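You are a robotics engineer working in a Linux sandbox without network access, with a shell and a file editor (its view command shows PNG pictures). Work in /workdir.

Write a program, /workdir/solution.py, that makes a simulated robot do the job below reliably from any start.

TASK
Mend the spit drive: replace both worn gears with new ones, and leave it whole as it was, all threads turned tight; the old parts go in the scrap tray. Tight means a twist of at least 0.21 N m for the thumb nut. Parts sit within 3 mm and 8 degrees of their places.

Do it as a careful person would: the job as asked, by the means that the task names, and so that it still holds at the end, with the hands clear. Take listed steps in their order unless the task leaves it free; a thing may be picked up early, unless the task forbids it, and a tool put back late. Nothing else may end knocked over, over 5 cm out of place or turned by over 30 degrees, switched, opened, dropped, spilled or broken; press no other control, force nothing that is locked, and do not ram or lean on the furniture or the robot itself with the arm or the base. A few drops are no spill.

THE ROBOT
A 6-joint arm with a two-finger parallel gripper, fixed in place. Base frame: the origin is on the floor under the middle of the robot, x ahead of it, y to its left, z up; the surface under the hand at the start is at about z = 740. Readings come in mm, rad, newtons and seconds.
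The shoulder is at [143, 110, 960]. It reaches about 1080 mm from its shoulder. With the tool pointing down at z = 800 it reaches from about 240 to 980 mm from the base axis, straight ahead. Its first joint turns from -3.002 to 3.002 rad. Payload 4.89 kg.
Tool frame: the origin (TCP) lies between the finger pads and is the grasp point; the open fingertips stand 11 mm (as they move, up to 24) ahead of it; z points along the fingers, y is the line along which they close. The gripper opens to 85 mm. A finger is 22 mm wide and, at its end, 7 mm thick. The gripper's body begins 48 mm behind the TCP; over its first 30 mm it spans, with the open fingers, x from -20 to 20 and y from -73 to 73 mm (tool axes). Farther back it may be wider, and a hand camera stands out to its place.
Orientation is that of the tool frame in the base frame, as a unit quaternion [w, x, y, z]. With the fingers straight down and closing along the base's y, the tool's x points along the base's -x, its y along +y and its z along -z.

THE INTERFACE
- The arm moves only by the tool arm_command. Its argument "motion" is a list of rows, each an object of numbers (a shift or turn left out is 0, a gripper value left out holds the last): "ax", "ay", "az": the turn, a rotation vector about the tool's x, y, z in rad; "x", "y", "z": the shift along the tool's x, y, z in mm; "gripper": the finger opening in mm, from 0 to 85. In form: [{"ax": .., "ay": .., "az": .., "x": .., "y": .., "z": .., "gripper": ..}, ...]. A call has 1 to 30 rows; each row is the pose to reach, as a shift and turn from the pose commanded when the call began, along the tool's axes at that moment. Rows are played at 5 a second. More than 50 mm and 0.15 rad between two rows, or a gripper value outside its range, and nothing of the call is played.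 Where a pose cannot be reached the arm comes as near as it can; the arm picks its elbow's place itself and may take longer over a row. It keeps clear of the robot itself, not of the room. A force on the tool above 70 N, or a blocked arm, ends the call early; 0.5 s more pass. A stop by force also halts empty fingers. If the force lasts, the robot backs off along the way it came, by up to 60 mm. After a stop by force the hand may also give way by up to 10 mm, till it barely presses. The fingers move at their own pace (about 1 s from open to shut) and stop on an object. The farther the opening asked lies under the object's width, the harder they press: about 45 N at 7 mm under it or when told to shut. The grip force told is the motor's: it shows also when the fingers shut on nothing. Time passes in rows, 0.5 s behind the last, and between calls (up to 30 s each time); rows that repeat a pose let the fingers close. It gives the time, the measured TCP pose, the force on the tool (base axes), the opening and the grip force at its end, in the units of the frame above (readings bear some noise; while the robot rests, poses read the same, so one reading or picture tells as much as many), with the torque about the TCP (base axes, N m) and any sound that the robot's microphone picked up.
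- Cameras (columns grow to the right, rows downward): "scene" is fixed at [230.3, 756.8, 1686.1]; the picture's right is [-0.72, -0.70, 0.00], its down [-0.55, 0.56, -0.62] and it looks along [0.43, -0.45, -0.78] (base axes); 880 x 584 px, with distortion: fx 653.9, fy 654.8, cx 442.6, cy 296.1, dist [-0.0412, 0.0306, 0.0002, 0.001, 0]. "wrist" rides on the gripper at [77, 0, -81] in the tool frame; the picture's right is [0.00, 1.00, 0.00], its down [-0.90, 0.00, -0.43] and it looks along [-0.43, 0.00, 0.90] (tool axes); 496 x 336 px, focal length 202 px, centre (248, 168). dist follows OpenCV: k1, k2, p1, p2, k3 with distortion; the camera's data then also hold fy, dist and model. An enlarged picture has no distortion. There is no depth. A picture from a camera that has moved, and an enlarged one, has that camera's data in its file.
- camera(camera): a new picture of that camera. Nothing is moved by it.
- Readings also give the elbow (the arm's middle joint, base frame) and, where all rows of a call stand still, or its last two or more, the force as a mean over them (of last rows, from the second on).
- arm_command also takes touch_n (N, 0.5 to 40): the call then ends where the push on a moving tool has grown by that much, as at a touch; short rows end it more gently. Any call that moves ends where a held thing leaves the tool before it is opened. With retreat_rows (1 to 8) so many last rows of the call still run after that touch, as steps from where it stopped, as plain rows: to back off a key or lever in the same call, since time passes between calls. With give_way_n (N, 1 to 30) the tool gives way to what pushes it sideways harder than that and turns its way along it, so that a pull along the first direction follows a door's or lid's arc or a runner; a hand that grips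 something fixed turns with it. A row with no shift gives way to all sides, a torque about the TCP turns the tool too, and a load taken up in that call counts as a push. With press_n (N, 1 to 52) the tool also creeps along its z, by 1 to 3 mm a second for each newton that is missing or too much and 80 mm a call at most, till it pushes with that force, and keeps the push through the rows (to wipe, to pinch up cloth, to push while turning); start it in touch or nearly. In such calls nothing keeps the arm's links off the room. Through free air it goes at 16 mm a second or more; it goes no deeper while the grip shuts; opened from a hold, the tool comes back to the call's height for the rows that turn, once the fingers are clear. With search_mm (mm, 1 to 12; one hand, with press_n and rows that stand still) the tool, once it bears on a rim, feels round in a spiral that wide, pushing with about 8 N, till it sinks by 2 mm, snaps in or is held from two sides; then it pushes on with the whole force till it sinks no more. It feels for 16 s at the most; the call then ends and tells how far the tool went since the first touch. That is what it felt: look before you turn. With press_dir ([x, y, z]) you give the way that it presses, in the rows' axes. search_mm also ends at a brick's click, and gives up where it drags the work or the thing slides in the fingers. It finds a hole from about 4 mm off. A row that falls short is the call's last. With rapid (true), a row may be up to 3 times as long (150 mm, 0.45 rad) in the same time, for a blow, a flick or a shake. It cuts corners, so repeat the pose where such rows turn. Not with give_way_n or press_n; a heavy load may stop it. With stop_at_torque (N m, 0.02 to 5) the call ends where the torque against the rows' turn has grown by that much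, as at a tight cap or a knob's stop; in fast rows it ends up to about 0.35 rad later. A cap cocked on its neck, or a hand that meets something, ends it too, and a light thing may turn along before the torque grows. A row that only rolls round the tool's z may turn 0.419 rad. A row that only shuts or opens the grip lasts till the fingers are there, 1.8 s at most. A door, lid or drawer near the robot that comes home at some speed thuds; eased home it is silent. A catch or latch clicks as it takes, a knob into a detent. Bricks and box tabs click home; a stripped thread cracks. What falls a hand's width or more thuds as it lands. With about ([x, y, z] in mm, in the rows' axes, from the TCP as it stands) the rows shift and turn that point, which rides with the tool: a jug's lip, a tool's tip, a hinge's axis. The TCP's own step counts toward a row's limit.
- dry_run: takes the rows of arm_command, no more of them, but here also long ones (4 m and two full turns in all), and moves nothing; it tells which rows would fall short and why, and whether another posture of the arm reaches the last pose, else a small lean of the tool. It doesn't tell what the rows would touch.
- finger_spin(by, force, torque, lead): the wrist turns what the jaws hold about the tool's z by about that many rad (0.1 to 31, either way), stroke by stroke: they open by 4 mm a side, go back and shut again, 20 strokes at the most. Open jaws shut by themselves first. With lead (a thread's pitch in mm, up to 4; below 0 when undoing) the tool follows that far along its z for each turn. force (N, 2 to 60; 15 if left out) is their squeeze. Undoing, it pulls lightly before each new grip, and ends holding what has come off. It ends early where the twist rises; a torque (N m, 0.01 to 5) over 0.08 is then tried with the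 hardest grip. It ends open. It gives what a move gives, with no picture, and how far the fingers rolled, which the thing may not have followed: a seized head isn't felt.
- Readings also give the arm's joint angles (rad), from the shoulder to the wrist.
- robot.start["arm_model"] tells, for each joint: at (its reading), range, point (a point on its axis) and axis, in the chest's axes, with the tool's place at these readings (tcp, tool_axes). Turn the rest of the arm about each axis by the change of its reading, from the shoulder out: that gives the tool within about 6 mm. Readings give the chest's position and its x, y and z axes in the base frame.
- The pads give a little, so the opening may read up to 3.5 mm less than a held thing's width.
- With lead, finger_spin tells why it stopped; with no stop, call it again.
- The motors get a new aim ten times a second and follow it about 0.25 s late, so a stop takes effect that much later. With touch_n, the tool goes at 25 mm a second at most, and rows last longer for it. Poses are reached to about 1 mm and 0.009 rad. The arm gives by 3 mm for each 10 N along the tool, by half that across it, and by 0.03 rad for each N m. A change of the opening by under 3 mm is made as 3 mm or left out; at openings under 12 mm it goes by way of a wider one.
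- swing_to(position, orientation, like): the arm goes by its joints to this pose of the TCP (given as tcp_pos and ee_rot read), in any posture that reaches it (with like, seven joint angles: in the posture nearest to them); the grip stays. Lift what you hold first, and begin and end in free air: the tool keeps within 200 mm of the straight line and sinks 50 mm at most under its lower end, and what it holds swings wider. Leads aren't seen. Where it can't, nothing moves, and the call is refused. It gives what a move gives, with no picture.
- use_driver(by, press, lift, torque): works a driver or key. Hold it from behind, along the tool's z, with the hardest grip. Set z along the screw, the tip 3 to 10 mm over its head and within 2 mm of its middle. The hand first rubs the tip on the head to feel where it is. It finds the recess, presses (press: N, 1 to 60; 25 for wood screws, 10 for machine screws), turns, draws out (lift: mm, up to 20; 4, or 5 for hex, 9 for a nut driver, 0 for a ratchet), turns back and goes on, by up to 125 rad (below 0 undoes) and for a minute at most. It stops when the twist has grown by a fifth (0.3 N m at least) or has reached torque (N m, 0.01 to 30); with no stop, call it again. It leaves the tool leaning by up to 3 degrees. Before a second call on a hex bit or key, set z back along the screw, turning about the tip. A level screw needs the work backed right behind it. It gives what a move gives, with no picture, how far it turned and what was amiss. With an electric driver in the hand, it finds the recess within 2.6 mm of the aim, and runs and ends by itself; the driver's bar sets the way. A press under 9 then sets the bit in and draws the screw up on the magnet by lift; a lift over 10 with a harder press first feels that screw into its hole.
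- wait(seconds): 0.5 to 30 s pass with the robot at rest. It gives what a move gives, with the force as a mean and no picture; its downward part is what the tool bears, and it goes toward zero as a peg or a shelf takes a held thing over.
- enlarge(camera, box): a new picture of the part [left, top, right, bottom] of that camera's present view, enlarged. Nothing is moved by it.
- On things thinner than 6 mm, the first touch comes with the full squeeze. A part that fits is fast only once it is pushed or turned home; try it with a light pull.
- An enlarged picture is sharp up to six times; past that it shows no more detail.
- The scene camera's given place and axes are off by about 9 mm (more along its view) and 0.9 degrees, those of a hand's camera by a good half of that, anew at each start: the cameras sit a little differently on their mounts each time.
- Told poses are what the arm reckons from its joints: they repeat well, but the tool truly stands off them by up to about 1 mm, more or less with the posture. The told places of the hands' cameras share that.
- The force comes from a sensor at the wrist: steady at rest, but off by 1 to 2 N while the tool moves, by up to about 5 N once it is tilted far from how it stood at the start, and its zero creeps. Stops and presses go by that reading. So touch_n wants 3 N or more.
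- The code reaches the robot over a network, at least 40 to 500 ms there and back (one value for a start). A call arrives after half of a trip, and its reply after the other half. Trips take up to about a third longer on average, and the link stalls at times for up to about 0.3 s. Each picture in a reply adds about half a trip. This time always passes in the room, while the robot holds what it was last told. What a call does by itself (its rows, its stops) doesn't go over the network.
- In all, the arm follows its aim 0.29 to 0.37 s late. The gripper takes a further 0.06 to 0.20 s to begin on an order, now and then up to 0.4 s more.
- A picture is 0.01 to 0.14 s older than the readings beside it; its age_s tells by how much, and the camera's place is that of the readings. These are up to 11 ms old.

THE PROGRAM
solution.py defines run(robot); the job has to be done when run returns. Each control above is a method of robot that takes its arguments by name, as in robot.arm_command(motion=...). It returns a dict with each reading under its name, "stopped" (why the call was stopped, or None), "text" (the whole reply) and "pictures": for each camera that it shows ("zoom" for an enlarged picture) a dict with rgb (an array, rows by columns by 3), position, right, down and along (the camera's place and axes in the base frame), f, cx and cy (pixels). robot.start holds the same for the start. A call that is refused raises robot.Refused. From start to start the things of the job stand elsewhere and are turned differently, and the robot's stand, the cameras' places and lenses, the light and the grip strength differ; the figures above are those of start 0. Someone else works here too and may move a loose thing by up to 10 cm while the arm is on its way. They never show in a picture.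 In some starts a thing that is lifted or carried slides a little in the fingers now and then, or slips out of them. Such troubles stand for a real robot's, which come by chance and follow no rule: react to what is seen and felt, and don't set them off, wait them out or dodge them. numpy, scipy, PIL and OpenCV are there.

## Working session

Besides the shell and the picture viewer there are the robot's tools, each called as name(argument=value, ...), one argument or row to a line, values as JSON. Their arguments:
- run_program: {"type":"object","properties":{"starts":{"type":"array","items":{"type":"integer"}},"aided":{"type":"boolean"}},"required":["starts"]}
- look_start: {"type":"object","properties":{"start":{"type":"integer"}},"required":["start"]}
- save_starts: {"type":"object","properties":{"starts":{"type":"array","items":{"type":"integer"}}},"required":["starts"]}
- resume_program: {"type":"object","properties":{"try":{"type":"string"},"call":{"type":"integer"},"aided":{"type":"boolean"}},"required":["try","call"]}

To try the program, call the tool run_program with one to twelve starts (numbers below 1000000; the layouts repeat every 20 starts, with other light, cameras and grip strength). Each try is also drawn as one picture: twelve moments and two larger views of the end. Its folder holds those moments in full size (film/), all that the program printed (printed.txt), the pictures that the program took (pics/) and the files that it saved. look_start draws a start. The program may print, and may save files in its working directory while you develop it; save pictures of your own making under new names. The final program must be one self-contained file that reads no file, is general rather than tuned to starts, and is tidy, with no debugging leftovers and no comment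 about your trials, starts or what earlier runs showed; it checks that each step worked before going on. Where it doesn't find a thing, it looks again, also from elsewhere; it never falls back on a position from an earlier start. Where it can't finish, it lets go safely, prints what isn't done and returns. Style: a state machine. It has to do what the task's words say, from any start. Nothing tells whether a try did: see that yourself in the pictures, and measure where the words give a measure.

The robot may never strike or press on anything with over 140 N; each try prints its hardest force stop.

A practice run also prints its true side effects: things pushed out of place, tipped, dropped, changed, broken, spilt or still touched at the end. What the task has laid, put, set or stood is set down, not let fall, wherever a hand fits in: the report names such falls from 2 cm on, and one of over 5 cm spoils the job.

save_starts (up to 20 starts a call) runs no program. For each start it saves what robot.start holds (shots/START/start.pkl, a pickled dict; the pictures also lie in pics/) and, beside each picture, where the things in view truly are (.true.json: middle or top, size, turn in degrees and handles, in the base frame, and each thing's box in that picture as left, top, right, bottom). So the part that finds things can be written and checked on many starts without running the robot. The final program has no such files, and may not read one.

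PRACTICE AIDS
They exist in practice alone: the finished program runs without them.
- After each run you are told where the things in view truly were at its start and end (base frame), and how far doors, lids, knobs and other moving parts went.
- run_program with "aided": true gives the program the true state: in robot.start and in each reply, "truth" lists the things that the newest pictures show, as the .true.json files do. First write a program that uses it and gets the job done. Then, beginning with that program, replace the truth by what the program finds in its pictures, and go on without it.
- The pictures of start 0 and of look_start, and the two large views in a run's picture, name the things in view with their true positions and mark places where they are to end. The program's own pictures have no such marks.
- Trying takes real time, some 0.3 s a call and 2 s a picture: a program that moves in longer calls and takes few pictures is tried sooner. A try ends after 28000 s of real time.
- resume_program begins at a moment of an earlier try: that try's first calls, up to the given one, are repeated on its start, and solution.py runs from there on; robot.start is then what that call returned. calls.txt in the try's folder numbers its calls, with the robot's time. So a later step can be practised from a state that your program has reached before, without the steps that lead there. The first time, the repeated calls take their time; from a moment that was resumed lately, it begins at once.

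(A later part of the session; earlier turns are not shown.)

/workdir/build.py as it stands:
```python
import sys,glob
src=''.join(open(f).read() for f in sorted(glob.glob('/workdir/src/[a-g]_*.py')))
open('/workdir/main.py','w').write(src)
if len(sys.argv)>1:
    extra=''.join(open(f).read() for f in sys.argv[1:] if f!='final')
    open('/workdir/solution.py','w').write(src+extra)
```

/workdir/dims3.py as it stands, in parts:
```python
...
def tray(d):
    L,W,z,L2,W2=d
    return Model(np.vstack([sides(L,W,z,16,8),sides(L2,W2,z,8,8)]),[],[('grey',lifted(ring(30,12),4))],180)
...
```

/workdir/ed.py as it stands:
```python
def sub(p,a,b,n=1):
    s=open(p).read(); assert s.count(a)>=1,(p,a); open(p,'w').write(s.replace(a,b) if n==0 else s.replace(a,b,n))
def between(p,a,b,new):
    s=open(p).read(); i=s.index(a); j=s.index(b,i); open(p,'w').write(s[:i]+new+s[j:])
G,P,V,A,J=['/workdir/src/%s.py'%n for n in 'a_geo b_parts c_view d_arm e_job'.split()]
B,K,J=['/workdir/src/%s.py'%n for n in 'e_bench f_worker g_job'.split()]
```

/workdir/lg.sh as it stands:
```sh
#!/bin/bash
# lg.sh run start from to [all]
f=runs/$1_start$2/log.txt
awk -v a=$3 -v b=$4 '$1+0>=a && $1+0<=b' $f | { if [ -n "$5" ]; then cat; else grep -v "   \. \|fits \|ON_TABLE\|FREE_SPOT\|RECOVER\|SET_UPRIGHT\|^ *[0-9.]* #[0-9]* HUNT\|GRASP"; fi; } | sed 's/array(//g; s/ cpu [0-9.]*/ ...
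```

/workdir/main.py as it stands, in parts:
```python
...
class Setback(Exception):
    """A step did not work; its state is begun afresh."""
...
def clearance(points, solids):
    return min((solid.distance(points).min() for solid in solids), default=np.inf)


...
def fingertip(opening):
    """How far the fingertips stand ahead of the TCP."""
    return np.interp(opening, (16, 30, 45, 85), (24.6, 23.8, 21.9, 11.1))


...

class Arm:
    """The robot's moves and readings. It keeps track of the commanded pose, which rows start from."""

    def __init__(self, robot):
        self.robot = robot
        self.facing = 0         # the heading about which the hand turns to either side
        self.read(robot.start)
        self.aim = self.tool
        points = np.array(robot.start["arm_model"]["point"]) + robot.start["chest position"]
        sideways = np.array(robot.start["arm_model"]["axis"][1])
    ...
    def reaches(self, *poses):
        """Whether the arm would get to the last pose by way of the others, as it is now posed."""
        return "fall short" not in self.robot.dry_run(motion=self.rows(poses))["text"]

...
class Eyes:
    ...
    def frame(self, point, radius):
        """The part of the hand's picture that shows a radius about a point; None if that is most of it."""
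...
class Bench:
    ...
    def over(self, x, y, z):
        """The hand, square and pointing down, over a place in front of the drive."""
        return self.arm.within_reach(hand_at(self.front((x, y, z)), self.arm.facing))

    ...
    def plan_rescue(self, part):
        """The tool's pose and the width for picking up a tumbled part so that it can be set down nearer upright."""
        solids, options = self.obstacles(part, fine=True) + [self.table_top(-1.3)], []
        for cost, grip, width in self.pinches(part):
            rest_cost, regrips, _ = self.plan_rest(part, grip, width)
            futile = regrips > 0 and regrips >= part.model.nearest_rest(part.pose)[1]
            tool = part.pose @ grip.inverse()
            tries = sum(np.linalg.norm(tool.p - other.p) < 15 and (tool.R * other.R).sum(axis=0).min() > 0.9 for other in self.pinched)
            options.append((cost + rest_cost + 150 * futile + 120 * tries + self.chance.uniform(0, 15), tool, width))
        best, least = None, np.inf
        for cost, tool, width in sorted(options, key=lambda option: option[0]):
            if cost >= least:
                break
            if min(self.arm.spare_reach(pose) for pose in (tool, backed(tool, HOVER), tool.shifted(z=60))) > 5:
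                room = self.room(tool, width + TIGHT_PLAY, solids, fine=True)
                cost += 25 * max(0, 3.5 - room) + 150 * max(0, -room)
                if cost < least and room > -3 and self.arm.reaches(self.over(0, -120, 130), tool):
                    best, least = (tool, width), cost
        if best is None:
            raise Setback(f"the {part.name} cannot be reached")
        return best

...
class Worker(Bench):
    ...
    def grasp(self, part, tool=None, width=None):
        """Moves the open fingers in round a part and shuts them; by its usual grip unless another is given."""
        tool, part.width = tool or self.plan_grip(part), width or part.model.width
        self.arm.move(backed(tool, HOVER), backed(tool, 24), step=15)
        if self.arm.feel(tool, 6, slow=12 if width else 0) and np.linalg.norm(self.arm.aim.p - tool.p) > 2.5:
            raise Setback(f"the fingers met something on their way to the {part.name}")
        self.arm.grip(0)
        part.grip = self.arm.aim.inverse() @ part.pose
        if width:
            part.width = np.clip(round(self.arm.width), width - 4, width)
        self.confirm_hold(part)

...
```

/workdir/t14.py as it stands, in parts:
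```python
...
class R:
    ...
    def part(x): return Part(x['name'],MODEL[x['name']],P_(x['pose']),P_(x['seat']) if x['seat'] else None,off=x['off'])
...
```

```bash
cd /workdir; python3 - <<'E'
from ed import *
sub(B,'''                if cost < least and room > -3 and self.arm.reaches(self.over(0, -120, 130), tool):
                    best, least = (tool, width), cost
''','''                alone = clearance(tool(gap_points(width)), solids) > min(room, 0) - 1
                if cost < least and room > -3 and alone and self.arm.reaches(self.over(0, -120, 130), tool):
                    best, least = (tool, width), cost
''')
sub(A,'''class Arm:
''','''def gap_points(opening):
    """Points between the pads, in the tool frame."""
    ticks = np.linspace(-11, 11, 6), np.linspace(-opening, opening, 9) / 2, fingertip(opening) - np.arange(1, 30, 7)
    return np.array(list(itertools.product(*ticks)))


class Arm:
''')
sub(K,'''        if width:
            part.width = np.clip(round(self.arm.width), width - 4, width)
''','''        if self.arm.width > part.width + 2:
            raise Setback(f"the fingers have shut on something wider than the {part.name}")
        if width:
            part.width = np.clip(round(self.arm.width), width - 4, width)
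''')
E
git -C /workdir status >/dev/null 2>&1; cp main.py main_before.py; OMP_NUM_THREADS=1 timeout 550 python3 t24.py 028 029 > a.txt 2>&1 & 
sleep 5; python3 build.py; OMP_NUM_THREADS=1 timeout 550 python3 t24.py 028 029 > b.txt 2>&1; wait; paste a.txt b.txt | cut -c1-200; nproc
```

```text
20 53 [ 25.6 -14. ] w15.4 room 3.1 lean 27 rest 74/0 14s	20 53 [ 25.6 -14. ] w15.4 room 3.1 lean 27 rest 74/0 19s
20 44 [ 16.6 -14. ] w15.4 room 4.0 lean 34 rest 5/0 6s	20 44 [ 16.6 -14. ] w15.4 room 4.0 lean 34 rest 5/0 9s
25 131 [130.  -20.9] w15.0 room 0.8 lean 23 rest 112/1 19s	25 131 [130.  -20.9] w15.0 room 0.8 lean 23 rest 112/1 20s
26 114 [ 86.5 -22.5] w10.0 room 2.8 lean 24 rest 96/0 8s	26 114 [ 86.5 -22.5] w10.0 room 2.8 lean 24 rest 96/0 7s
26 90 [-83.2  -1.3] w15.4 room 3.1 lean 32 rest 30/0 6s	26 90 [-83.2  -1.3] w15.4 room 3.1 lean 32 rest 30/0 6s
32 121 [ 22.6 -25.1] w30.0 room 3.0 lean 17 rest 106/0 15s	32 121 [ 22.6 -25.1] w30.0 room 3.0 lean 17 rest 106/0 15s
32 82 [-60.4  21.9] w10.0 room 5.1 lean 8 rest 96/0 6s	32 82 [-60.4  21.9] w10.0 room 5.1 lean 8 rest 96/0 5s
33 65 [-132.8  -17.8] w30.0 room 2.5 lean 15 rest 42/0 12s	33 65 [-132.8  -17.8] w30.0 room 2.5 lean 15 rest 42/0 11s
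33 147 [  6.2 -18.8] w40.2 room 3.2 lean 13 rest 130/1 8s	33 147 [  6.2 -18.8] w40.2 room 2.3 lean 23 rest 120/1 8s
35 90 [126.8 -13.2] w10.0 room 3.2 lean 32 rest 96/0 9s	35 90 [126.8 -13.2] w10.0 room 3.2 lean 32 rest 96/0 10s
37 130 [ 14.2 -23.2] w10.0 room -0.3 lean 46 rest 96/0 16s	37 130 [ 14.2 -23.2] w10.0 room -0.3 lean 46 rest 96/0 17s
37 130 [191.2 -32.4] w10.0 room 5.1 lean 46 rest 96/0 6s	37 130 [191.2 -32.4] w10.0 room 5.1 lean 46 rest 96/0 6s
39 32 [  7.5 -18.2] w15.4 room 2.4 lean 40 rest 5/0 12s	39 32 [  7.5 -18.2] w15.4 room 2.4 lean 40 rest 5/0 12s
41 149 [-59.1  17.4] w40.2 room 2.3 lean 22 rest 125/1 6s	41 149 [-59.1  17.4] w40.2 room 2.3 lean 22 rest 125/1 6s
41 32 [-64.  -20.6] w15.4 room 6.3 lean 22 rest 5/0 6s	41 32 [-64.  -20.6] w15.4 room 6.3 lean 22 rest 5/0 7s
44 174 [ 99.1 -28. ] w40.2 room 3.3 lean 38 rest 125/1 4s	44 174 [ 99.1 -28. ] w40.2 room 0.8 lean 31 rest 130/1 7s
44 127 [ 28.1 -23.1] w30.0 room 4.1 lean 24 rest 115/1 11s	44 127 [ 28.1 -23.1] w30.0 room 4.1 lean 24 rest 115/1 10s
45 26 [131.  -17.2] w15.4 room 0.8 lean 23 rest 10/0 16s	45 26 [131.  -17.2] w15.4 room 0.8 lean 23 rest 10/0 17s
45 21 [23.  -3.3] w15.4 room 4.7 lean 21 rest 0/0 4s	45 21 [23.  -3.3] w15.4 room 4.7 lean 21 rest 0/0 4s
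47 90 [125.  -17.6] w10.0 room 2.3 lean 2 rest 96/0 13s	47 90 [125.  -17.6] w10.0 room 2.3 lean 2 rest 96/0 15s
48 132 [132.4 -19.9] w15.0 room 0.1 lean 24 rest 110/1 22s	48 132 [132.4 -19.9] w10.0 room -0.6 lean 56 rest 96/0 24s
48 119 [-143.6  -16.8] w40.2 room 1.0 lean 2 rest 115/1 15s	48 119 [-143.6  -16.8] w30.0 room 3.5 lean 28 rest 106/0 16s
51 35 [ 33.2 -19. ] w15.4 room 2.5 lean 35 rest 0/0 12s	51 35 [ 33.2 -19. ] w15.4 room 2.5 lean 35 rest 0/0 11s
51 132 [ 25.2 -13.9] w30.0 room 3.1 lean 24 rest 110/1 12s	51 132 [ 25.2 -13.9] w30.0 room 3.1 lean 24 rest 110/1 11s
51 127 [141.2 -16.1] w30.0 room 4.5 lean 41 rest 79/0 13s	51 127 [141.2 -16.1] w30.0 room 5.6 lean 24 rest 106/0 19s
54 90 [122.3 -13.3] w30.0 room 0.3 lean 37 rest 30/0 11s	54 90 [122.3 -13.3] w30.0 room -0.0 lean 50 rest 37/0 15s
54 92 [-146.7  -23.3] w10.0 room 2.7 lean 3 rest 96/0 13s	54 92 [-146.7  -23.3] w10.0 room 2.7 lean 3 rest 96/0 8s
59 119 [140.3 -12.9] w30.0 room 3.5 lean 39 rest 79/0 15s	59 119 [140.3 -12.9] w10.0 room 0.6 lean 29 rest 96/0 7s
59 91 [135.3 -15.9] w30.0 room 3.0 lean 26 rest 52/0 9s	59 91 [135.3 -15.9] w30.0 room 3.0 lean 26 rest 52/0 3s
2
```

```bash
cd /workdir; cp src_bak029/e_bench.py src/e_bench.py; cp src_bak029/d_arm.py src/d_arm.py; rm main_before.py; diff -r src src_bak029; python3 build.py final; diff solution.py final_027.py
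cat build.py; wc -l solution.py
```

```text
diff -r src/f_worker.py src_bak029/f_worker.py
233,234d232
<         if self.arm.width > part.width + 2:
<             raise Setback(f"the fingers have shut on something wider than the {part.name}")
296,297c296
<     by_faces = [(at(yaw=turn) @ at(out, 0, 5, pitch=askew, roll=side), width, 3 * abs(askew)) for turn in range(0, 360, 30)
<                 for askew, out, width in ((0, 14.5, 10), (25, 17, 15), (-25, 17, 15)) for side in (90, -90)]
---
>     by_faces = [(at(yaw=turn) @ at(14.5, 0, 5, roll=side), 10, 0) for turn in range(0, 360, 30) for side in (90, -90)]
1034c1033
<         self.blocked = []       # places on the table where nothing is to be set down
---
>         self.blocked = []       # places on the table that turned out not to be free
1065,1068d1063
<     def square(self, part):
<         """Whether a part points the way that it does in the drive."""
<         return part.model.round or abs(wrap(part.pose.yaw - part.seat.yaw)) < 4
< 
1070,1071c1065,1066
<         down = part.pose.p[2] < part.seat.p[2] + 1.8 and part.pose.tilt < 5
<         return down and apart(part.pose, part.seat) < 2.5 and self.square(part)
---
>         square = part.model.round or abs(wrap(part.pose.yaw - part.seat.yaw)) < 6
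>         return apart(part.pose, part.seat) < 2.5 and part.pose.p[2] < part.seat.p[2] + 1.8 and part.pose.tilt < 5 and square
1117c1112
<         """The tool's pose for a part's usual grip: clear of its neighbours, and upright if that can be."""
---
>         """The tool's pose for a part's usual grip: clear of its neighbours, leaning only to gain reach."""
1131,1133d1125
<         def overreach(tool):
<             return max(0, 10 - min(self.arm.spare_reach(tool.shifted(z=z)) for z in (0, HOVER)))
< 
1136,1137c1128,1130
<             return (20 * max(0, 12 - self.room(tool, model.width + PLAY, solids)) + 30 * overreach(tool)
<                     + option[1] * (1 if overreach(tool_at(facing, 0)) else 25) + abs(option[0] - facing) / 10)
---
>             spare = min(self.arm.spare_reach(tool.shifted(z=z)) for z in (0, HOVER))
>             return (20 * max(0, 12 - self.room(tool, model.width + PLAY, solids)) + 30 * max(0, 10 - spare)
>                     + option[1] + abs(option[0] - facing) / 10)
1217,1219d1209
<     def rule_out(self, pose):
<         self.blocked.append(prism(ring(20, 8), 0, 20).placed(at(*pose.p[:2], self.table)))
< 
1465,1466d1454
<         if self.arm.width > part.width + 2:
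<             raise Setback(f"the fingers have shut on something wider than the {part.name}")
1489c1477
<         """Picks up a located part with an upright grip; one that needs a leaning hand is first set down elsewhere."""
---
>         """Picks up a located part with an upright grip; a far one is first set down nearer."""
1495d1482
<             self.rule_out(part.pose)
1523c1510
<             self.rule_out(pose)
---
>             self.blocked.append(prism(ring(20, 8), 0, 20).placed(at(*pose.p[:2], self.table)))
1871c1858
<         if not (self.mounted(crank) and self.square(crank)):
---
>         if not self.mounted(crank) or abs(wrap(crank.pose.yaw - crank.seat.yaw)) > 5:
import sys,glob
src=''.join(open(f).read() for f in sorted(glob.glob('/workdir/src/[a-g]_*.py')))
open('/workdir/main.py','w').write(src)
if len(sys.argv)>1:
    extra=''.join(open(f).read() for f in sys.argv[1:] if f!='final')
    open('/workdir/solution.py','w').write(src+extra)
1889 solution.py
```

```bash
cd /workdir; cat src/a_geo.py; sed -n 1,200p src/c_view.py
```

```text
"""Mend the spit drive: open it, swap both worn idler gears for new ones, close it again.

Lengths are in mm and angles in degrees unless a name says otherwise. Parts are found by
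fitting edge models to the pictures; the job itself is the state machine in class Job.
"""
import copy
import functools
import itertools
from dataclasses import dataclass, field
from enum import Enum

import cv2
import numpy as np
from scipy.optimize import least_squares
from scipy.spatial.transform import Rotation


class Setback(Exception):
    """A step did not work; its state is begun afresh."""


# ---------------------------------------------------------------------------- geometry

UP = np.array([0.0, 0.0, 1.0])


class Pose:
    """A rigid placement: origin p and rotation matrix R."""

    def __init__(self, p=(0, 0, 0), R=np.eye(3)):
        self.p, self.R = np.array(p, float), np.array(R, float)

    def __call__(self, points):
        return np.asarray(points, float) @ self.R.T + self.p

    def __matmul__(self, other):
        return Pose(self(other.p), self.R @ other.R)

    def inverse(self):
        return Pose(-self.R.T @ self.p, self.R.T)

    def shifted(self, x=0, y=0, z=0):
        return Pose(self.p + (x, y, z), self.R)

    def at_height(self, z):
        return Pose((*self.p[:2], z), self.R)

    def nudged(self, step):
        """Shifted by step[:3] and turned about its origin by the rotation vector step[3:]."""
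        return Pose(self.p + step[:3], Rotation.from_rotvec(step[3:]).as_matrix() @ self.R)

    def level(self):
        return at(*self.p, yaw=self.yaw)

    @property
    def yaw(self):
        return heading(self.R[:, 0])

    @property
    def tilt(self):
        return angle_between(self.R[2], UP)


def at(x=0, y=0, z=0, yaw=0, pitch=0, roll=0):
    return Pose((x, y, z), Rotation.from_euler("ZYX", (yaw, pitch, roll), degrees=True).as_matrix())


def angle_between(a, b):
    return np.degrees(np.arctan2(np.linalg.norm(np.cross(a, b), axis=-1), (np.multiply(a, b)).sum(axis=-1)))


def heading(vector):
    return np.degrees(np.arctan2(vector[1], vector[0]))


def wrap(angle, period=360):
    return (angle + period / 2) % period - period / 2


def apart(a, b):
    """Level distance between two poses."""
    return np.linalg.norm(a.p[:2] - b.p[:2])


def unit(vectors):
    return vectors / np.maximum(np.linalg.norm(vectors, axis=-1, keepdims=True), 1e-9)


def turn_between(start, end):
    """The shortest rotation that takes one direction to another."""
    axis = unit(np.cross(start, end) + (1e-7, 0, 0))
    return Rotation.from_rotvec(angle_between(start, end) * axis, degrees=True).as_matrix()


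def ring(radius, corners=24, x=0, y=0, phase=0):
    angles = np.radians(phase + np.arange(corners) * 360 / corners)
    return np.column_stack([x + radius * np.cos(angles), y + radius * np.sin(angles)])


def rectangle(length, width, x=0, y=0):
    return np.array([(1, 1), (-1, 1), (-1, -1), (1, -1)]) * (length / 2, width / 2) + (x, y)


def lifted(polygon, z):
    return np.column_stack([polygon, np.full(len(polygon), float(z))])


class Solid:
    """A convex body, kept as the half-spaces normals . x <= offsets."""

    def __init__(self, normals, offsets):
        self.normals, self.offsets = normals, offsets

    def placed(self, pose):
        normals = self.normals @ pose.R.T
        return Solid(normals, self.offsets + normals @ pose.p)

    def distance(self, points):
        return (points @ self.normals.T - self.offsets).max(axis=-1)

    def hides(self, points, eye, skin=0.25):
        """For each point, whether the body lies between it and the eye."""
        depth = self.offsets - skin - points @ self.normals.T
        rate = (eye - points) @ self.normals.T
        share = depth / np.where(np.abs(rate) < 1e-9, 1e-9, rate)
        enter = np.where(rate < 0, share, 0).max(axis=1)
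        leave = np.where(rate >= 0, share, 1).min(axis=1)
        return np.maximum(enter, 0) < np.minimum(leave, 1)


def prism(polygon, bottom, top):
    """The upright body over a convex, anticlockwise polygon."""
    sides = unit(np.roll(polygon, -1, axis=0) - polygon)[:, ::-1] * (1, -1)
    normals = np.vstack([lifted(sides, 0), (0, 0, 1), (0, 0, -1)])
    return Solid(normals, np.r_[(sides * polygon).sum(axis=1), top, -bottom])


def box(length, width, thick, floor, top):
    """The floor and the four walls of an open box."""
    sides = [rectangle(length, thick, y=side * (width - thick) / 2) for side in (1, -1)]
    ends = [rectangle(thick, width, x=side * (length - thick) / 2) for side in (1, -1)]
    return [prism(rectangle(length, width), 0, floor)] + [prism(wall, 0, top) for wall in sides + ends]


def placed(solids, pose):
    return [solid.placed(pose) for solid in solids]


def clearance(points, solids):
    return min((solid.distance(points).min() for solid in solids), default=np.inf)


def disc(radius, step):
    """The level grid points within a radius."""
    ticks = np.arange(-np.ceil(radius / step), np.ceil(radius / step) + 1) * step
    points = np.stack(np.meshgrid(ticks, ticks), axis=-1).reshape(-1, 2)
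    return lifted(points[np.linalg.norm(points, axis=1) <= radius + step], 0)


def outline(polygon, z, pieces=1, closed=True):
    """Samples (point, direction) along a level polygon, so many to a side."""
    corners = lifted(polygon, z)
    starts, ends = (corners, np.roll(corners, -1, axis=0)) if closed else (corners[:-1], corners[1:])
    shares = (np.arange(pieces) + 0.5) / pieces
    return np.vstack([np.hstack([starts + s * (ends - starts), unit(ends - starts)]) for s in shares])


def circle(radius, z, count=24, x=0, y=0):
    return outline(ring(radius / np.cos(np.pi / count), count, x, y), z)


def uprights(polygon, bottom, top):
    """Samples along the upright lines over some level points."""
    count = max(1, round((top - bottom) / 3.5))
    heights = bottom + (top - bottom) * (np.arange(count) + 0.5) / count
    return np.array([(x, y, z, 0, 0, 1) for x, y in polygon for z in heights])


def moved(samples, pose):
    return np.hstack([pose(samples[:, :3]), samples[:, 3:] @ pose.R.T])


# ---------------------------------------------------------------------------- vision

FLAT = (30, 30, 0, 0, 0, 30)       # how far a fit may move x, y, z and turn about them
UPRIGHT = (30, 30, 30, 0, 0, 30)
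NEARLY_FLAT = (30, 30, 1, 1, 1, 30)
FREE = (10, 10, 10, 10, 10, 20)
LOOSE = (20, 20, 20, 25, 25, 25)


@dataclass(eq=False)
class Sighting:
    pose: Pose
    fit: float      # share of the edges in view that the picture bears out
    shown: float    # share of the model's edges that are in view

    def good(self, fit=0.6, shown=0.3):
        return self.fit >= fit and self.shown >= shown

    @property
    def worth(self):
        """What it explains of the picture, less what it claims in vain."""
        return (self.fit - 0.4) * np.sqrt(self.shown)


def sample(image, pixels):
    """The image at pixels (..., 2), zero outside."""
    flat = pixels.reshape(-1, 2).astype(np.float32)
    grid = np.zeros(((len(flat) // 1024 + 1) * 1024, 2), np.float32)
    grid[:len(flat)] = flat
    values = cv2.remap(image, grid.reshape(-1, 1024, 2), None, cv2.INTER_LINEAR)
    return values.reshape(len(grid), -1)[:len(flat)].reshape(pixels.shape[:-1] + image.shape[2:])


def slopes_of(image):
    return [cv2.Sobel(image, cv2.CV_32F, *order, scale=1 / 8) for order in ((1, 0), (0, 1))]


def some(rows, count):
    return rows[np.random.default_rng(0).permutation(len(rows))[:count]]


def alignment(doubled, along):
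    """How well doubled edge directions of a picture agree with a model's, as a mean over its samples."""
    u, v = np.moveaxis(along, -1, 0)
    return (doubled[..., 0] * (u * u - v * v) + doubled[..., 1] * 2 * u * v).mean(axis=-1)


def told_pose(picture):
    axes = np.column_stack([picture["right"], picture["down"], picture["along"]])
    return Pose(picture["position"], Rotation.from_matrix(axes).as_matrix())


class View:
    """A picture with its camera. mount corrects the camera's told pose, in its own axes."""

    def __init__(self, picture, mount=Pose(), wood=None, blinds=()):
        self.told = told_pose(picture)
        self.camera = self.told @ mount
        self.focal = np.array([picture["f"], picture.get("fy", picture["f"])])
        self.centre = np.array([picture["cx"], picture["cy"]]) - 0.5
        self.dist = np.asarray(picture.get("dist", np.zeros(5)), float)
        self.size = np.array(picture["rgb"].shape[1::-1])
        self.blinds = list(blinds)      # bodies that are known to block the view
        self.tool = None                # where the hand was, if the camera rides on it
        image = self.image = cv2.GaussianBlur(picture["rgb"].astype(np.float32), (0, 0), 0.7)
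        self.slope_x, self.slope_y = slopes_of(image)
        red, green, blue = np.log(image + 4).transpose(2, 0, 1)
        self.tones = np.dstack([red - blue, red + blue - 2 * green, np.log(image.mean(axis=2) + 4)])
        self.wood = self.usual_wood() if wood is None else wood
        self.colours = self.sort_colours()

    def lift_shadows(self):
        """Lets faint edges on dark things count."""
        self.slope_x, self.slope_y = slopes_of(24 * np.sqrt(self.image + 4))

    def usual_wood(self):
        """Warmth, hue and lightness of the table top, the largest brown thing in the picture."""
        warmth, hue, light = self.tones.transpose(2, 0, 1)
        brown = (warmth > 0.33) & (warmth < 1.1) & (np.abs(hue) < 0.25) & (light > 4.2)
        return np.median(self.tones[brown], axis=0) if brown.any() else np.array([0.55, 0, 4.8])

    def sort_colours(self):
        warmth, hue, light = self.tones.transpose(2, 0, 1)
        warmth, hue = warmth - self.wood[0], hue - self.wood[1]
        wood = (np.abs(warmth) < 0.22) & (np.abs(hue) < 0.16) & (light > 3.9)
        shaded, lit = sorted((self.wood[2], np.median(light[wood]) if wood.mean() > 0.05 else self.wood[2]))
        grey = (warmth < -0.22) & (np.abs(hue) < 0.3)
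        masks = {"wood": wood, "grey": grey, "white": grey & (light > shaded - 0.2), "red": hue > 0.28,
                 "black": (light < lit - 0.3) & (warmth < -0.1) & (hue < 0.4),
                 "brass": (hue < -0.22) & (warmth > 0),
                 "brown": (np.abs(warmth + 0.1) < 0.2) & (np.abs(hue - 0.11) < 0.09) & (light < lit - 0.22)
                 & (hue - 0.15 * (light - lit) - 0.2 * warmth > 0.13)}
        return {name: mask.astype(np.float32) for name, mask in masks.items()}

    def project(self, points, camera=None):
        local = (camera or self.camera).inverse()(points)
        flat = local[..., :2] / np.maximum(local[..., 2:], 1)
        if self.dist.any():
            k1, k2, p1, p2, k3 = self.dist[:5]
            x, y = np.moveaxis(np.clip(flat, -1.5, 1.5), -1, 0)
            r2 = x * x + y * y
            bend = 1 + r2 * (k1 + r2 * (k2 + r2 * k3))
            flat = np.stack([x * bend + 2 * p1 * x * y + p2 * (r2 + 2 * x * x),
                             y * bend + 2 * p2 * x * y + p1 * (r2 + 2 * y * y)], axis=-1)
        return flat * self.focal + self.centre

    def grain(self, point):
        """Pixels to the millimetre at a point."""
        return self.focal[0] / max(self.camera.inverse()(point)[2], 1)

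    def shows(self, points, margin=3):
        pixels = self.project(points)
        shown = ((pixels > margin) & (pixels < self.size - 1 - margin)).all(axis=1)
        for solid in self.blinds:
            shown &= ~solid.hides(points, self.camera.p)
        return shown

    def has(self, colour, points):
        return sample(self.colours[colour], self.project(points))

    def visible(self, model, pose):
        """The model's edge samples that the picture has to show at a pose."""
        edges = model.seen_from(pose.inverse()(self.camera.p))
        return edges[self.shows(pose(edges[:, :3]))]

    def match(self, model, pose, reach):
        """Pairs the model's visible edge samples with picture edges at most reach pixels off.

        Gives the samples' points, the edges' normals, the pixels found and the number in view.
        """
        edges = self.visible(model, pose)
        if not len(edges):
            return np.zeros((0, 3)), np.zeros((0, 2)), np.zeros((0, 2)), 0
        pixels = self.project(pose(edges[:, :3]))
        along = unit(self.project(pose(edges[:, :3] + 0.1 * edges[:, 3:])) - pixels)
        normals = along[:, ::-1] * (1, -1)
        steps = np.arange(-np.ceil(reach) - 1, np.ceil(reach) + 2)
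        probes = pixels[:, None] + steps[:, None] * normals[:, None]
        slopes = np.stack([sample(self.slope_x, probes), sample(self.slope_y, probes)], axis=-1)
        across = np.linalg.norm(np.einsum("nscd,nd->nsc", slopes, normals), axis=-1)
        lengthwise = np.linalg.norm(np.einsum("nscd,nd->nsc", slopes, along), axis=-1)
        before, middle, after = across[:, :-2], across[:, 1:-1], across[:, 2:]
        peak = (middle >= before) & (middle > after) & (middle > 4) & (middle > 1.5 * lengthwise[:, 1:-1])
        worth = peak * middle / (middle + 15) * np.exp(-(steps[1:-1] / reach) ** 2)
        best = (np.arange(len(edges)), worth.argmax(axis=1))
        bend = np.minimum((before - 2 * middle + after)[best], -1e-6)
        offsets = steps[1:-1][best[1]] + 0.5 * (before - after)[best] / bend
        hit = worth[best] > 0
        return edges[hit, :3], normals[hit], (pixels + offsets[:, None] * normals)[hit], len(edges)

    def edge_directions(self, blur):
        """Per pixel, the doubled direction of the edges nearby; shorter where they are faint or mixed."""
        xx, yy, xy = (cv2.GaussianBlur((a * b).sum(axis=2), (0, 0), blur) for a, b in
                      ((self.slope_x,) * 2, (self.slope_y,) * 2, (self.slope_x, self.slope_y)))
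        return np.dstack([yy - xx, -2 * xy]) / (xx + yy + 40)[..., None]

    def colour_agreement(self, model, pose, shifts):
        """How well the model's colours show on it, and its main colour does not show round it."""
        if not model.probes:
            return np.ones(len(shifts))
        on = np.mean([self.has(colour, shifts[:, None] + pose(points)).mean(axis=1) for colour, points in model.probes], axis=0)
        return on - 0.6 * self.has(model.probes[0][0], shifts[:, None] + pose(model.surround)).mean(axis=1)

    def search(self, model, around, span, step, swing=180, keep=3):
        """The likeliest poses on a level grid about a pose, turned by up to swing either way."""
        shifts = disc(span, step)
        if model.probes:
            colour, points = model.probes[0]
            core = around(lifted(ring(9, 6), points[:, 2].mean()))
            shifts = shifts[self.has(colour, shifts[:, None] + core).mean(axis=1) > 0.15]
        if not len(shifts):
            return []
        directions = self.edge_directions(max(0.8, 0.45 * step * self.grain(around.p)))
        swing, notch = min(swing, model.period / 2), np.degrees(1.2 * step / model.radius)
        found = []
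        for turn in np.linspace(-swing, swing, 1 + 2 * int(np.ceil(swing / notch))):
            pose = Pose(around.p, at(yaw=turn).R @ around.R)
            agreement = self.colour_agreement(model, pose, shifts)
            likely = np.argsort(-agreement)[:800]
            likely = likely[agreement[likely] > 0.25]
            edges = some(self.visible(model, pose) if span < 30 else model.edges, 140)
            if not len(likely) or not len(edges):
                continue
            points = shifts[likely, None] + pose(edges[:, :3])
            pixels = self.project(points)
            along = unit(self.project(points + 0.1 * edges[:, 3:] @ pose.R.T) - pixels)
            scores = alignment(sample(directions, pixels), along) + agreement[likely]
            found += [(scores[i], pose, shifts[likely[i]]) for i in np.argsort(-scores)[:40 * keep]]
        best = []
        for _, pose, shift in sorted(found, key=lambda entry: -entry[0]):
            if all(np.linalg.norm(pose.p + shift - other.p) > max(2.5 * step, min(0.2 * span, model.radius)) for other in best):
                best.append(pose.shifted(*shift))
            if len(best) == keep:
                break
        return best

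    def search_attitudes(self, model, point, span, keep=24):
        """The likeliest poses, any way up, of a thing whose heart lies within span of the line of sight to a point."""
        step = 1.2 + model.radius / 30
```

```bash
cd /workdir; sed -n 200,380p src/c_view.py; W=200 ./lg.sh 029 148 0 3000 | grep -i "crank\|PRINT" | tail -20
```

```text
        step = 1.2 + model.radius / 30
        facing, distance = turn_between(UP, self.camera.p - point), np.linalg.norm(self.camera.p - point)
        shifts = disc(span, step) @ facing.T
        slides = self.project(point + shifts) - self.project(point)
        directions = self.edge_directions(max(0.8, 0.45 * step * self.grain(point)))
        (colour, probes), found = model.probes[0], []
        tint = cv2.GaussianBlur(self.colours[colour], (0, 0), max(0.8, self.grain(point)))
        spins = [facing @ at(yaw=spin).R for spin in np.arange(0, 360, np.degrees(1.5 * step / model.radius))]
        for way in model.aspects():
            edges = model.seen_from(model.middle + distance * way)
            count, edges, turned = len(edges), some(edges, 90), turn_between(way, UP)
            for spin in spins:
                pose = Pose(point, spin @ turned) @ Pose(-model.heart)
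                agreement = sample(tint, slides[:, None] + self.project(pose(probes))).mean(axis=1)
                likely = np.argsort(-agreement)[:150]
                likely = likely[agreement[likely] > 0.3]
                if len(likely):
                    pixels = self.project(pose(edges[:, :3]))
                    along = unit(self.project(pose(edges[:, :3] + 0.1 * edges[:, 3:])) - pixels)
                    scores = alignment(sample(directions, slides[likely, None] + pixels), along) * np.sqrt(count / 150)
                    scores += 0.3 * agreement[likely]
                    found.append((scores.max(), pose.shifted(*shifts[likely[scores.argmax()]])))
        best = []
        for _, pose in sorted(found, key=lambda entry: -entry[0]):
            if not any(model.alike(pose, other) for other in best):
                best.append(pose)
            if len(best) == keep:
                break
        return best

    def search_cover(self, last, table):
        """The poses of the cover, not turned round from its last one, that fit the outline of the largest red patch."""
        patches, _ = cv2.findContours(self.colours["red"].astype(np.uint8), cv2.RETR_EXTERNAL, cv2.CHAIN_APPROX_SIMPLE)
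        if not patches:
            return []
        rays = lifted((max(patches, key=cv2.contourArea).reshape(-1, 2) - self.centre) / self.focal, 1) @ self.camera.R.T
        silhouette, poses = copy.copy(self), []
        silhouette.slope_x, silhouette.slope_y = slopes_of(cv2.GaussianBlur(np.dstack([100 * self.colours["red"]] * 3), (0, 0), 1))
        for z, roll in itertools.product(table + np.array([0, 20, 40]), (-25, 0, 25)):
            patch = self.camera.p + rays * (z - self.camera.p[2]) / rays[:, 2:]
            middle, (length, width), turn = cv2.minAreaRect(patch[:, :2].astype(np.float32))
            start = at(*middle, z, last.yaw + wrap(turn + 90 * (length < width) - last.yaw, 180), roll=roll)
            poses.append(refine([silhouette], COVER, start, LOOSE, 14).pose)
        return poses

    def colour_shares(self, model, pose):
        """For each of the model's colours, the share of its places in view that show it."""
        shares = [self.has(colour, pose(points))[self.shows(pose(points))] for colour, points in model.probes]
        return [share.mean() for share in shares if len(share)] or [1]


def refine(views, model, start, freedom=FLAT, reach=2.0):
    """Fits the model's pose to the edges in the views, from a guess up to reach mm off."""
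    give = np.r_[freedom[:3], np.radians(freedom[3:])]
    free = np.flatnonzero(give)
    total = np.zeros(6)
    for scale in (1, 1, 0.6, 0.6, 0.35, 0.2, 0.2):
        pose = start.nudged(total)
        rows, errors = [np.diag(1 / give[free])], [-total[free] / give[free]]
        for view in views:
            pixel_reach = max(2.0, scale * reach * view.grain(pose.p))
            points, normals, found, _ = view.match(model, pose, pixel_reach)
            error = ((found - view.project(pose(points))) * normals).sum(axis=1)
            weight = 0.7 / np.sqrt(1 + (error / (0.35 * pixel_reach)) ** 2) ** 2
            slopes = [((view.project(start.nudged(total + 1e-3 * np.eye(6)[k])(points))
                        - view.project(pose(points))) * normals).sum(axis=1) / 1e-3 for k in free]
            rows.append(np.column_stack(slopes) * weight[:, None])
            errors.append(error * weight)
        total[free] += np.linalg.lstsq(np.vstack(rows), np.concatenate(errors), rcond=None)[0]
    return judge(views, model, start.nudged(total))


def judge(views, model, pose, slack=0.3):
    """How well the views bear out the model's edges, to within slack mm."""
    borne_out = in_view = 0
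    for view in views:
        pixel_slack = max(0.9, slack * view.grain(pose.p))
        points, normals, found, count = view.match(model, pose, 2 * pixel_slack)
        borne_out += (np.abs(((found - view.project(pose(points))) * normals).sum(axis=1)) < pixel_slack).sum()
        in_view += count
    return Sighting(pose, borne_out / max(in_view, 1), in_view / len(model.edges) / len(views))


def sightings(view, model, around, span, step, swing=180, freedom=FLAT, keep=3):
    """Fitted poses of the model within span of a pose, with its colours in place; the best first."""
    fitted, fine = [], min(step, 1 + model.radius / 60)
    for pose in view.search(model, around, span, step, swing, keep):
        if step > 1.5 * fine:
            pose, = view.search(model, pose, 1.5 * step, fine, np.degrees(2 * step / model.radius), 1) or [pose]
        starts = [pose, anneal([view], model, pose, (1, 1, freedom[2] / 10, 2, 2, 2))] if freedom[3] else [pose]
        fitted.append(max((refine([view], model, start, freedom, 1.5 * fine) for start in starts), key=lambda seen: seen.fit))
    return sorted((seen for seen in fitted if view.colour_shares(model, seen.pose)[0] > 0.55), key=lambda seen: -seen.fit)


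def distinct(model, seen, count):
    """The worthiest sightings that differ from one another."""
    best = []
    for one in sorted(seen, key=lambda one: -one.worth):
        if len(best) < count and not any(model.alike(one.pose, other.pose) for other in best):
            best.append(one)
    return best


def anneal(views, model, start, spread):
    """Moves a rough pose to where the model's edges follow those in the views, by sampling ever more narrowly."""
    centre, chance = start(model.middle), np.random.default_rng(0)
    edges = [moved(some(view.visible(model, start), 140 // len(views)), start) for view in views]
    if not all(map(len, edges)):
        return start
    steps = chance.normal(0, np.r_[spread[:3], np.radians(spread[3:])], (400, 6))
    for blur in (1.6, 1.6, 1.1, 1.1, 0.7, 0.7):
        turns, scores = Rotation.from_rotvec(steps[:, 3:]).as_matrix().transpose(0, 2, 1), 0
        for view, samples in zip(views, edges):
            points = (samples[:, :3] - centre) @ turns + centre + steps[:, None, :3]
            pixels = view.project(points)
            along = unit(view.project(points + 0.1 * samples[:, 3:] @ turns) - pixels)
            scores += alignment(sample(view.edge_directions(max(0.8, blur * view.grain(centre))), pixels), along)
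        best = steps[np.argsort(-scores)[:30]]
        steps = np.vstack([best, best[chance.integers(30, size=270)] + chance.normal(0, 0.6 / np.sqrt(30), (270, 30)) @ (best - best.mean(axis=0))])
    return model.turned(start, Rotation.from_rotvec(best[0, 3:]).as_matrix()).shifted(*best[0, :3])


def fit_anyhow(views, model, guesses, table):
    """The best fit to two views of poses that were guessed from the first alone; rather one at rest on the table."""
    resting, loose = [], []
    for guess in guesses:
        ray = unit(guess(model.middle) - views[0].camera.p)
        settled = model.turned(guess, turn_between(guess.R @ model.nearest_rest(guess)[0], UP))
        settled = settled.shifted(*ray * (table - model.lowest(settled)) / ray[2])
        resting.append(refine(views, model, anneal(views, model, settled, (3, 3, 0, 0, 0, 6)), NEARLY_FLAT, 1.5))
        depths = [guess.shifted(*depth * ray) for depth in range(-36, 37, 3)]
        start = max(depths, key=lambda pose: judge(views[1:], model, pose, 1.2).fit)
        loose += [refine(views, model, pose, LOOSE, 2) for pose in (start, anneal(views, model, start, (2, 2, 4, 8, 8, 4)))]
    loose = [seen for seen in loose if model.lowest(seen.pose) > table - 3.5]
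    return max(resting + loose, key=lambda seen: seen.worth + 0.05 * (seen in resting))


def fit_drive(view, around, span, depths):
    """The best fit of the closed drive near a pose, tried at several depths for a camera that is not yet calibrated."""
    ray = unit(view.camera.p - around.p)
    starts = [pose for depth in depths for pose in view.search(DRIVE, around.shifted(*depth * ray), span, 2.5, 3, keep=2)]
    return max((refine([view], DRIVE, pose, (20, 20, 20, 2, 2, 3), 3) for pose in starts),
               key=lambda seen: seen.fit, default=Sighting(around, 0, 0))


def sight_drive(view, around, span):
    """The closed drive in a picture from afar, told from its reverse by the shafts' places; or None."""
    for pose in view.search(DRIVE, around, span, 6):
        ways = [fit_drive(view, pose @ at(yaw=turn), 14, range(-20, 21, 10)) for turn in (0, 180)]
        best = max(ways, key=lambda way: way.fit + np.mean(view.colour_shares(DRIVE, way.pose)))
        if best.good(0.55, 0.4) and np.mean(view.colour_shares(DRIVE, best.pose)) > 0.6:
            return best.pose
    return None


def calibrate(views, drive):
    """The wrist camera's mount and the drive's pose that best explain the views; the height is given."""
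    fits = [fit_drive(view, drive, 22, range(-16, 17, 4)) for view in views]
    if not all(seen.good(0.5, 0.15) for seen in fits):
        raise Setback("the drive does not show in a close picture")
    poses = [seen.pose for seen in fits]

    def unpack(values):
        return Pose().nudged(values[:6]), drive.nudged(np.r_[values[6:8], 0, 0, 0, values[8]])

    def errors(values):
        mount, pose = unpack(values)
        return np.concatenate([((found - view.project(pose(points), view.told @ mount)) * normals).sum(axis=1)
                               for view, (points, normals, found, _) in zip(views, matches)])

    values = np.zeros(9)
    for _ in range(3):
        matches = [view.match(DRIVE, pose, 2.5) for view, pose in zip(views, poses)]
        values = least_squares(errors, values, loss="soft_l1", f_scale=0.4, x_scale=[1] * 3 + [0.005] * 3 + [1, 1, 0.005]).x
        mount, pose = unpack(values)
        poses = [pose] * len(views)
        for view in views:
            view.camera = view.told @ mount
    if np.median(np.abs(errors(values))) > 0.7:
        raise Setback("the pictures of the drive do not agree")
    return mount, pose
 175.8 #66 PULL_CRANK
 177.6 #68 INSPECT crank -> True [ 139.7 -230.4 3.5] y13.1 t15.8 | true [ 147.4 -257.9 -11.1] y14.0 t0.0 tilt 16
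 404.0 #155 PRINT put the worn gears in the tray: injected slip of the worn gear
 440.1 #174 PRINT put the worn gears in the tray: injected slip of the worn gear
 602.8 #252 PRINT fit the new gears: injected slip of the new gear
 641.6 #267 PRINT fit the new gears: the new gear is not in the fingers
 684.0 #284 PRINT fit the new gears: the new gear is not in the fingers
 850.1 #369 PRINT put the cover back: the held part slipped out
1110.9 #468 FIT_CRANK
1114.4 #470 INSPECT crank -> True [ 139.3 -230.9 3.4] y14.8 t15.5 | true [ 147.4 -257.9 -11.1] y14.0 t0.0 tilt 16
1121.8 #474 INSERT crank [105. 0. 48.] y15.3 t0.0 30
1124.3 #476 SIGHT_HELD crank -> [105. 0.2 85.3] y15.8 t1.0 rel [ 0. 0.1 27.4] | true [110.4 -20.9 84.9] y15.0 t0.0 tilt 0
1132.7 #480 PRESS_HOME crank
1143.3 #487 INSPECT crank 6 -> True [105.2 -0.8 49.8] y15.0 t2.5 | true [111.4 -22.9 47.9] y15.0 t0.0 tilt 2
1143.3 #487 PRINT push the crank home: the crank does not sit in its place
1145.6 #488 FIT_CRANK
1146.8 #490 INSPECT crank -> True [105.5 -1.2 48.8] y13.2 t2.5 | true [111.4 -22.9 47.9] y15.0 t0.0 tilt 2
1146.8 #490 PRESS_HOME crank
1164.9 #502 INSPECT crank 6 -> True [105. -0.5 49.6] y15.2 t2.5 | true [111.4 -22.9 47.9] y15.0 t0.0 tilt 2
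1172.5 #507 PRINT The spit drive is mended.
```

```bash
cd /workdir; W=240 ./lg.sh 029 148 1124 1170 all; grep -h "INSPECT crank 6 -> True" runs/02[6-9]_start*/log.txt | sed 's/.*True//; s/  */ /g; s/cpu.*//' | awk '{print}' | head -50
```

```text
1124.3 #475 . arm_co 8 [105. 0.3 112.7] y105.4 t0.2 F [-1.6, -0.4, -1.1] Mz -0.01 w 24.0 
1124.3 #476 fits [(0.64, 0.56), (0.62, 0.55)]
1124.3 #476 SIGHT_HELD crank -> [105. 0.2 85.3] y15.8 t1.0 rel [ 0. 0.1 27.4] | true [110.4 -20.9 84.9] y15.0 t0.0 tilt 0
1126.5 #477 . arm_co 5 [105.1 1.3 92.9] y104.9 t1.0 F [-1.0, 0.3, -0.4] Mz 0.0 w 24.0 
1129.4 #478 . arm_co 11 {'touch_n': 12} [105.8 1.1 76.7] y104.9 t0.9 F [-2.1, 0.0, 5.4] Mz 0.0 w 24.0 
1131.2 #479 . arm_co 1 [105.8 1.1 76.8] y104.9 t1.0 F [-0.8, 0.3, 0.0] Mz 0.0 w 38.0 
1132.7 #480 . arm_co 4 [105.7 0.6 119.1] y104.9 t1.0 F [-1.1, -0.3, -0.6] Mz -0.02 w 38.0 
1132.7 #480 PRESS_HOME crank
1133.8 #481 . arm_co 2 [105.1 -0.2 121. ] y105.4 t0.2 F [-0.8, 0.2, -1.0] Mz -0.01 w 38.0 
1135.4 #482 . arm_co 1 [105.1 -0.2 121. ] y105.4 t0.2 F [-0.8, 0.4, -1.1] Mz -0.02 w 0.0 
1136.9 #483 . arm_co 4 [104.7 0.2 100.7] y105.4 t0.2 F [-0.8, -0.2, 0.3] Mz 0.0 w 0.0 
1139.9 #484 . arm_co 11 [104.7 2.1 90.8] y105.4 t0.5 F [0.8, 1.8, 12.2] Mz 0.0 w 0.0 ['heard: snap']
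1141.8 #485 . arm_co 6 [104.9 0.3 125.9] y105.4 t0.2 F [-1.0, 0.0, -0.8] Mz -0.02 w 0.0 
1143.3 #486 . arm_co 1 [104.9 0.2 125.9] y105.4 t0.3 F [-0.8, -0.1, -0.9] Mz -0.02 w 38.0 
1143.3 #487 fits [(0.65, 0.65), (0.65, 0.65)]
1143.3 #487 INSPECT crank 6 -> True [105.2 -0.8 49.8] y15.0 t2.5 | true [111.4 -22.9 47.9] y15.0 t0.0 tilt 2
1143.3 #487 PRINT push the crank home: the crank does not sit in its place
1143.3 #487 RECOVER
1145.6 #488 . arm_co 5 [104.9 -0.1 155.3] y105.4 t0.3 F [-0.4, 0.1, -0.6] Mz -0.01 w 38.0 
1145.6 #488 FIT_CRANK
1146.8 #489 . arm_co 2 [107.1 -3.3 121.9] y104.8 t2.5 F [-1.0, -1.2, 0.6] Mz 0.0 w 38.0 
1146.8 #490 fits [(0.67, 0.62), (0.64, 0.62)]
1146.8 #490 INSPECT crank -> True [105.5 -1.2 48.8] y13.2 t2.5 | true [111.4 -22.9 47.9] y15.0 t0.0 tilt 2
1146.8 #490 PRESS_HOME crank
1148.6 #491 . arm_co 2 [104.5 0.3 120.5] y103.3 t0.2 F [-0.9, -0.6, -0.3] Mz 0.0 w 38.0 
1150.1 #492 . arm_co 1 [104.5 0.3 120.5] y103.3 t0.2 F [-1.1, -0.6, 0.0] Mz 0.0 w 0.0 
1151.5 #493 . arm_co 3 [104.6 0.2 100.2] y103.3 t0.2 F [-0.6, -0.2, 0.2] Mz 0.0 w 0.0 
1154.4 #494 . arm_co 11 [104.5 1.4 90.8] y103.3 t0.3 F [0.0, 0.9, 12.2] Mz -0.01 w 0.0 
1155.7 #495 . arm_co 3 [104.3 1.7 90.7] y103.3 t0.3 F [-2.1, 1.2, 21.4] Mz -0.01 w 0.0 
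1157.0 #496 . arm_co 3 [104.3 1.9 90.7] y103.3 t0.2 F [-4.3, 1.2, 30.2] Mz -0.01 w 0.0 
1158.4 #497 . arm_co 3 [104.2 1.8 90.7] y103.3 t0.2 F [-4.8, 0.5, 38.9] Mz -0.02 w 0.0 
1159.7 #498 . arm_co 3 [104.3 1.9 90.6] y103.3 t0.2 F [-6.8, 0.8, 47.8] Mz -0.01 w 0.0 
1161.1 #499 . arm_co 3 [104.2 1.9 90.6] y103.3 t0.3 F [-9.0, 0.7, 56.6] Mz -0.02 w 0.0 
1163.4 #500 . arm_co 8 [105. 0.1 125.8] y103.3 t0.2 F [-0.8, -0.2, -0.4] Mz -0.02 w 0.0 
1164.9 #501 . arm_co 1 [105. 0.2 125.7] y103.3 t0.3 F [-0.7, -0.1, -0.8] Mz -0.03 w 38.0 
1164.9 #502 fits [(0.67, 0.66), (0.66, 0.66)]
1164.9 #502 INSPECT crank 6 -> True [105. -0.5 49.6] y15.2 t2.5 | true [111.4 -22.9 47.9] y15.0 t0.0 tilt 2
1164.9 #502 CHECK
1167.7 #503 . arm_co 7 [305.7 -35. 149.8] y89.9 t0.5 F [-0.8, 0.2, -0.7] Mz -0.01 w 38.0 
1167.7 #504 ON_TABLE 4 0.5 [305.3 -34.3 0. ] y-0.2 t0.0 170 -> ['[305.1 -34.2 0. ] y-0.2 t0.0']
1167.7 #504 SIGHT_TRAY -> [305.1 -34.2 0. ] y-0.2 t0.0
1167.7 #505 fits [(0.74, 0.61), (0.17, 0.61)]
1167.7 #505 INSPECT worn gear 20 -> True [335.1 -34.3 4. ] y-140.2 t0.0 | true [335.4 -35. 4.9] y160.0 t0.0 tilt 0
1167.7 #506 fits [(0.71, 0.61), (0.2, 0.61)]
1167.7 #506 INSPECT worn gear 20 -> True [278.2 -33.9 4. ] y22.6 t0.0 | true [278.4 -33.9 4.9] y23.0 t0.0 tilt 0
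 [105.3 -0.4 48.4] y15.9 t1.5 | true [111.7 -21.3 48.1] y16.1 t0.0 tilt 1 
 [104.8 -1.9 48.7] y16.5 t2.5 | true [111.5 -24. 46.6] y16.0 t0.0 tilt 3 
 [105.1 -1. 48.6] y14.8 t1.1 | true [110.9 -23. 47.6] y15.0 t0.0 tilt 1 
 [105.1 -1.5 48.2] y14.9 t1.0 | true [110.9 -23.6 47.7] y14.0 t0.0 tilt 1 
 [105.4 -0.5 48.1] y14.1 t1.5 | true [110.7 -22.7 47.5] y15.1 t0.0 tilt 1 
 [105.1 -0.7 48.1] y14.1 t2.0 | true [110.8 -23. 47.7] y14.0 t0.0 tilt 2 
 [105.5 -2.1 48.7] y15.6 t2.3 | true [112.4 -23.9 46.3] y15.0 t0.0 tilt 2 
 [104.9 -1.3 48.3] y14.6 t0.9 | true [109.9 -23.6 47.7] y14.0 t0.0 tilt 1 
 [105. -1.5 48.6] y15.7 t0.8 | true [110.9 -23.2 47.8] y16.0 t0.0 tilt 1 
 [105.5 -1. 47.7] y15.0 t2.0 | true [112.3 -22.9 47.4] y16.0 t0.0 tilt 1 
 [104.6 0.3 49.1] y14.9 t2.2 | true [110.2 -22.9 47.8] y15.0 t0.0 tilt 1 
 [104.8 -0.6 48.4] y15.9 t1.1 | true [110.6 -22. 47.3] y15.0 t0.0 tilt 1 
 [104.5 -2.3 48.5] y13.1 t1.5 | true [109.5 -23.8 47. ] y13.1 t0.0 tilt 2 
 [105.2 -0.7 48. ] y13.6 t2.3 | true [111.2 -21.8 47.2] y15.0 t0.0 tilt 1 
 [104.5 -0.9 48.7] y17.3 t2.4 | true [112.6 -26.2 46.5] y16.9 t0.0 tilt 2 
 [105.6 -0.7 48.3] y16.4 t1.5 | true [111.2 -23.7 47.8] y17.0 t0.0 tilt 1 
 [105.6 -0.9 48.1] y12.7 t3.2 | true [110.9 -23.2 46.2] y14.2 t0.0 tilt 2 
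 [105.8 -1.1 47.8] y17.7 t2.2 | true [112.7 -22.1 47.6] y19.0 t0.0 tilt 2 
 [105. -1.1 48.5] y16.5 t1.0 | true [112.2 -23.3 47.5] y15.9 t0.0 tilt 1 
 [105.2 0. 48.8] y14.2 t2.0 | true [111. -22.4 47.9] y15.1 t0.0 tilt 1 
 [105.6 -1.5 48.4] y16.7 t2.9 | true [112.1 -24. 46.9] y18.1 t0.0 tilt 3 
 [105.6 -1.4 48.2] y16.8 t1.4 | true [112. -23.2 48.6] y17.1 t0.0 tilt 2 
 [105. -1. 48.] y12.9 t1.1 | true [111. -22.6 47.7] y11.9 t0.0 tilt 1 
 [105.2 -0.8 49.8] y15.0 t2.5 | true [111.4 -22.9 47.9] y15.0 t0.0 tilt 2 
 [105. -0.5 49.6] y15.2 t2.5 | true [111.4 -22.9 47.9] y15.0 t0.0 tilt 2 
 [105.4 -1.4 48.9] y17.5 t1.2 | true [112.2 -23.1 48. ] y16.9 t0.0 tilt 2 
 [105.1 -1. 48.2] y11.6 t0.7 | true [110.3 -22.9 47.6] y10.9 t0.0 tilt 1 
```

```bash
cd /workdir; cat t30.py | head -40; grep -l "112.6 -26.2" runs/02[6-9]_start*/log.txt
```

```text
import glob,re,numpy as np
for f in sorted(glob.glob('runs/02[1-6]_start*/log.txt')):
    s=open(f).read()
    if 'is mended' not in s: continue
    pat=r'%s -> (?:True )?\[(.*?)\] y(\S+) t(\S+) .*?\| true \[(.*?)\] y(\S+) t\S+ tilt (\d+)'
    a=re.findall(pat%'INSPECT crank',s)[0]; h=re.findall(pat%'SIGHT_HELD crank',s)[-1]; z=re.findall(pat%'INSPECT crank 6',s)[-1]
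    seat=float(re.findall(r'INSERT crank \[.*?\] y(\S+)',s)[-1])
    e1=seat-float(a[4]); e2=float(h[4])-float(h[1]); tot=float(z[4])-float(a[4])
    if abs(tot)>=1.9 or abs(e1)>1: print(f[5:-8],'seat err %.1f held err %.1f rest %.1f total %.1f'%(e1,e2,tot-e1-e2,tot),'seen at end %.1f'%(float(z[1])-seat),'first',a[0],a[2],'end tilt',z[2],z[5])
runs/028_start132/log.txt
```

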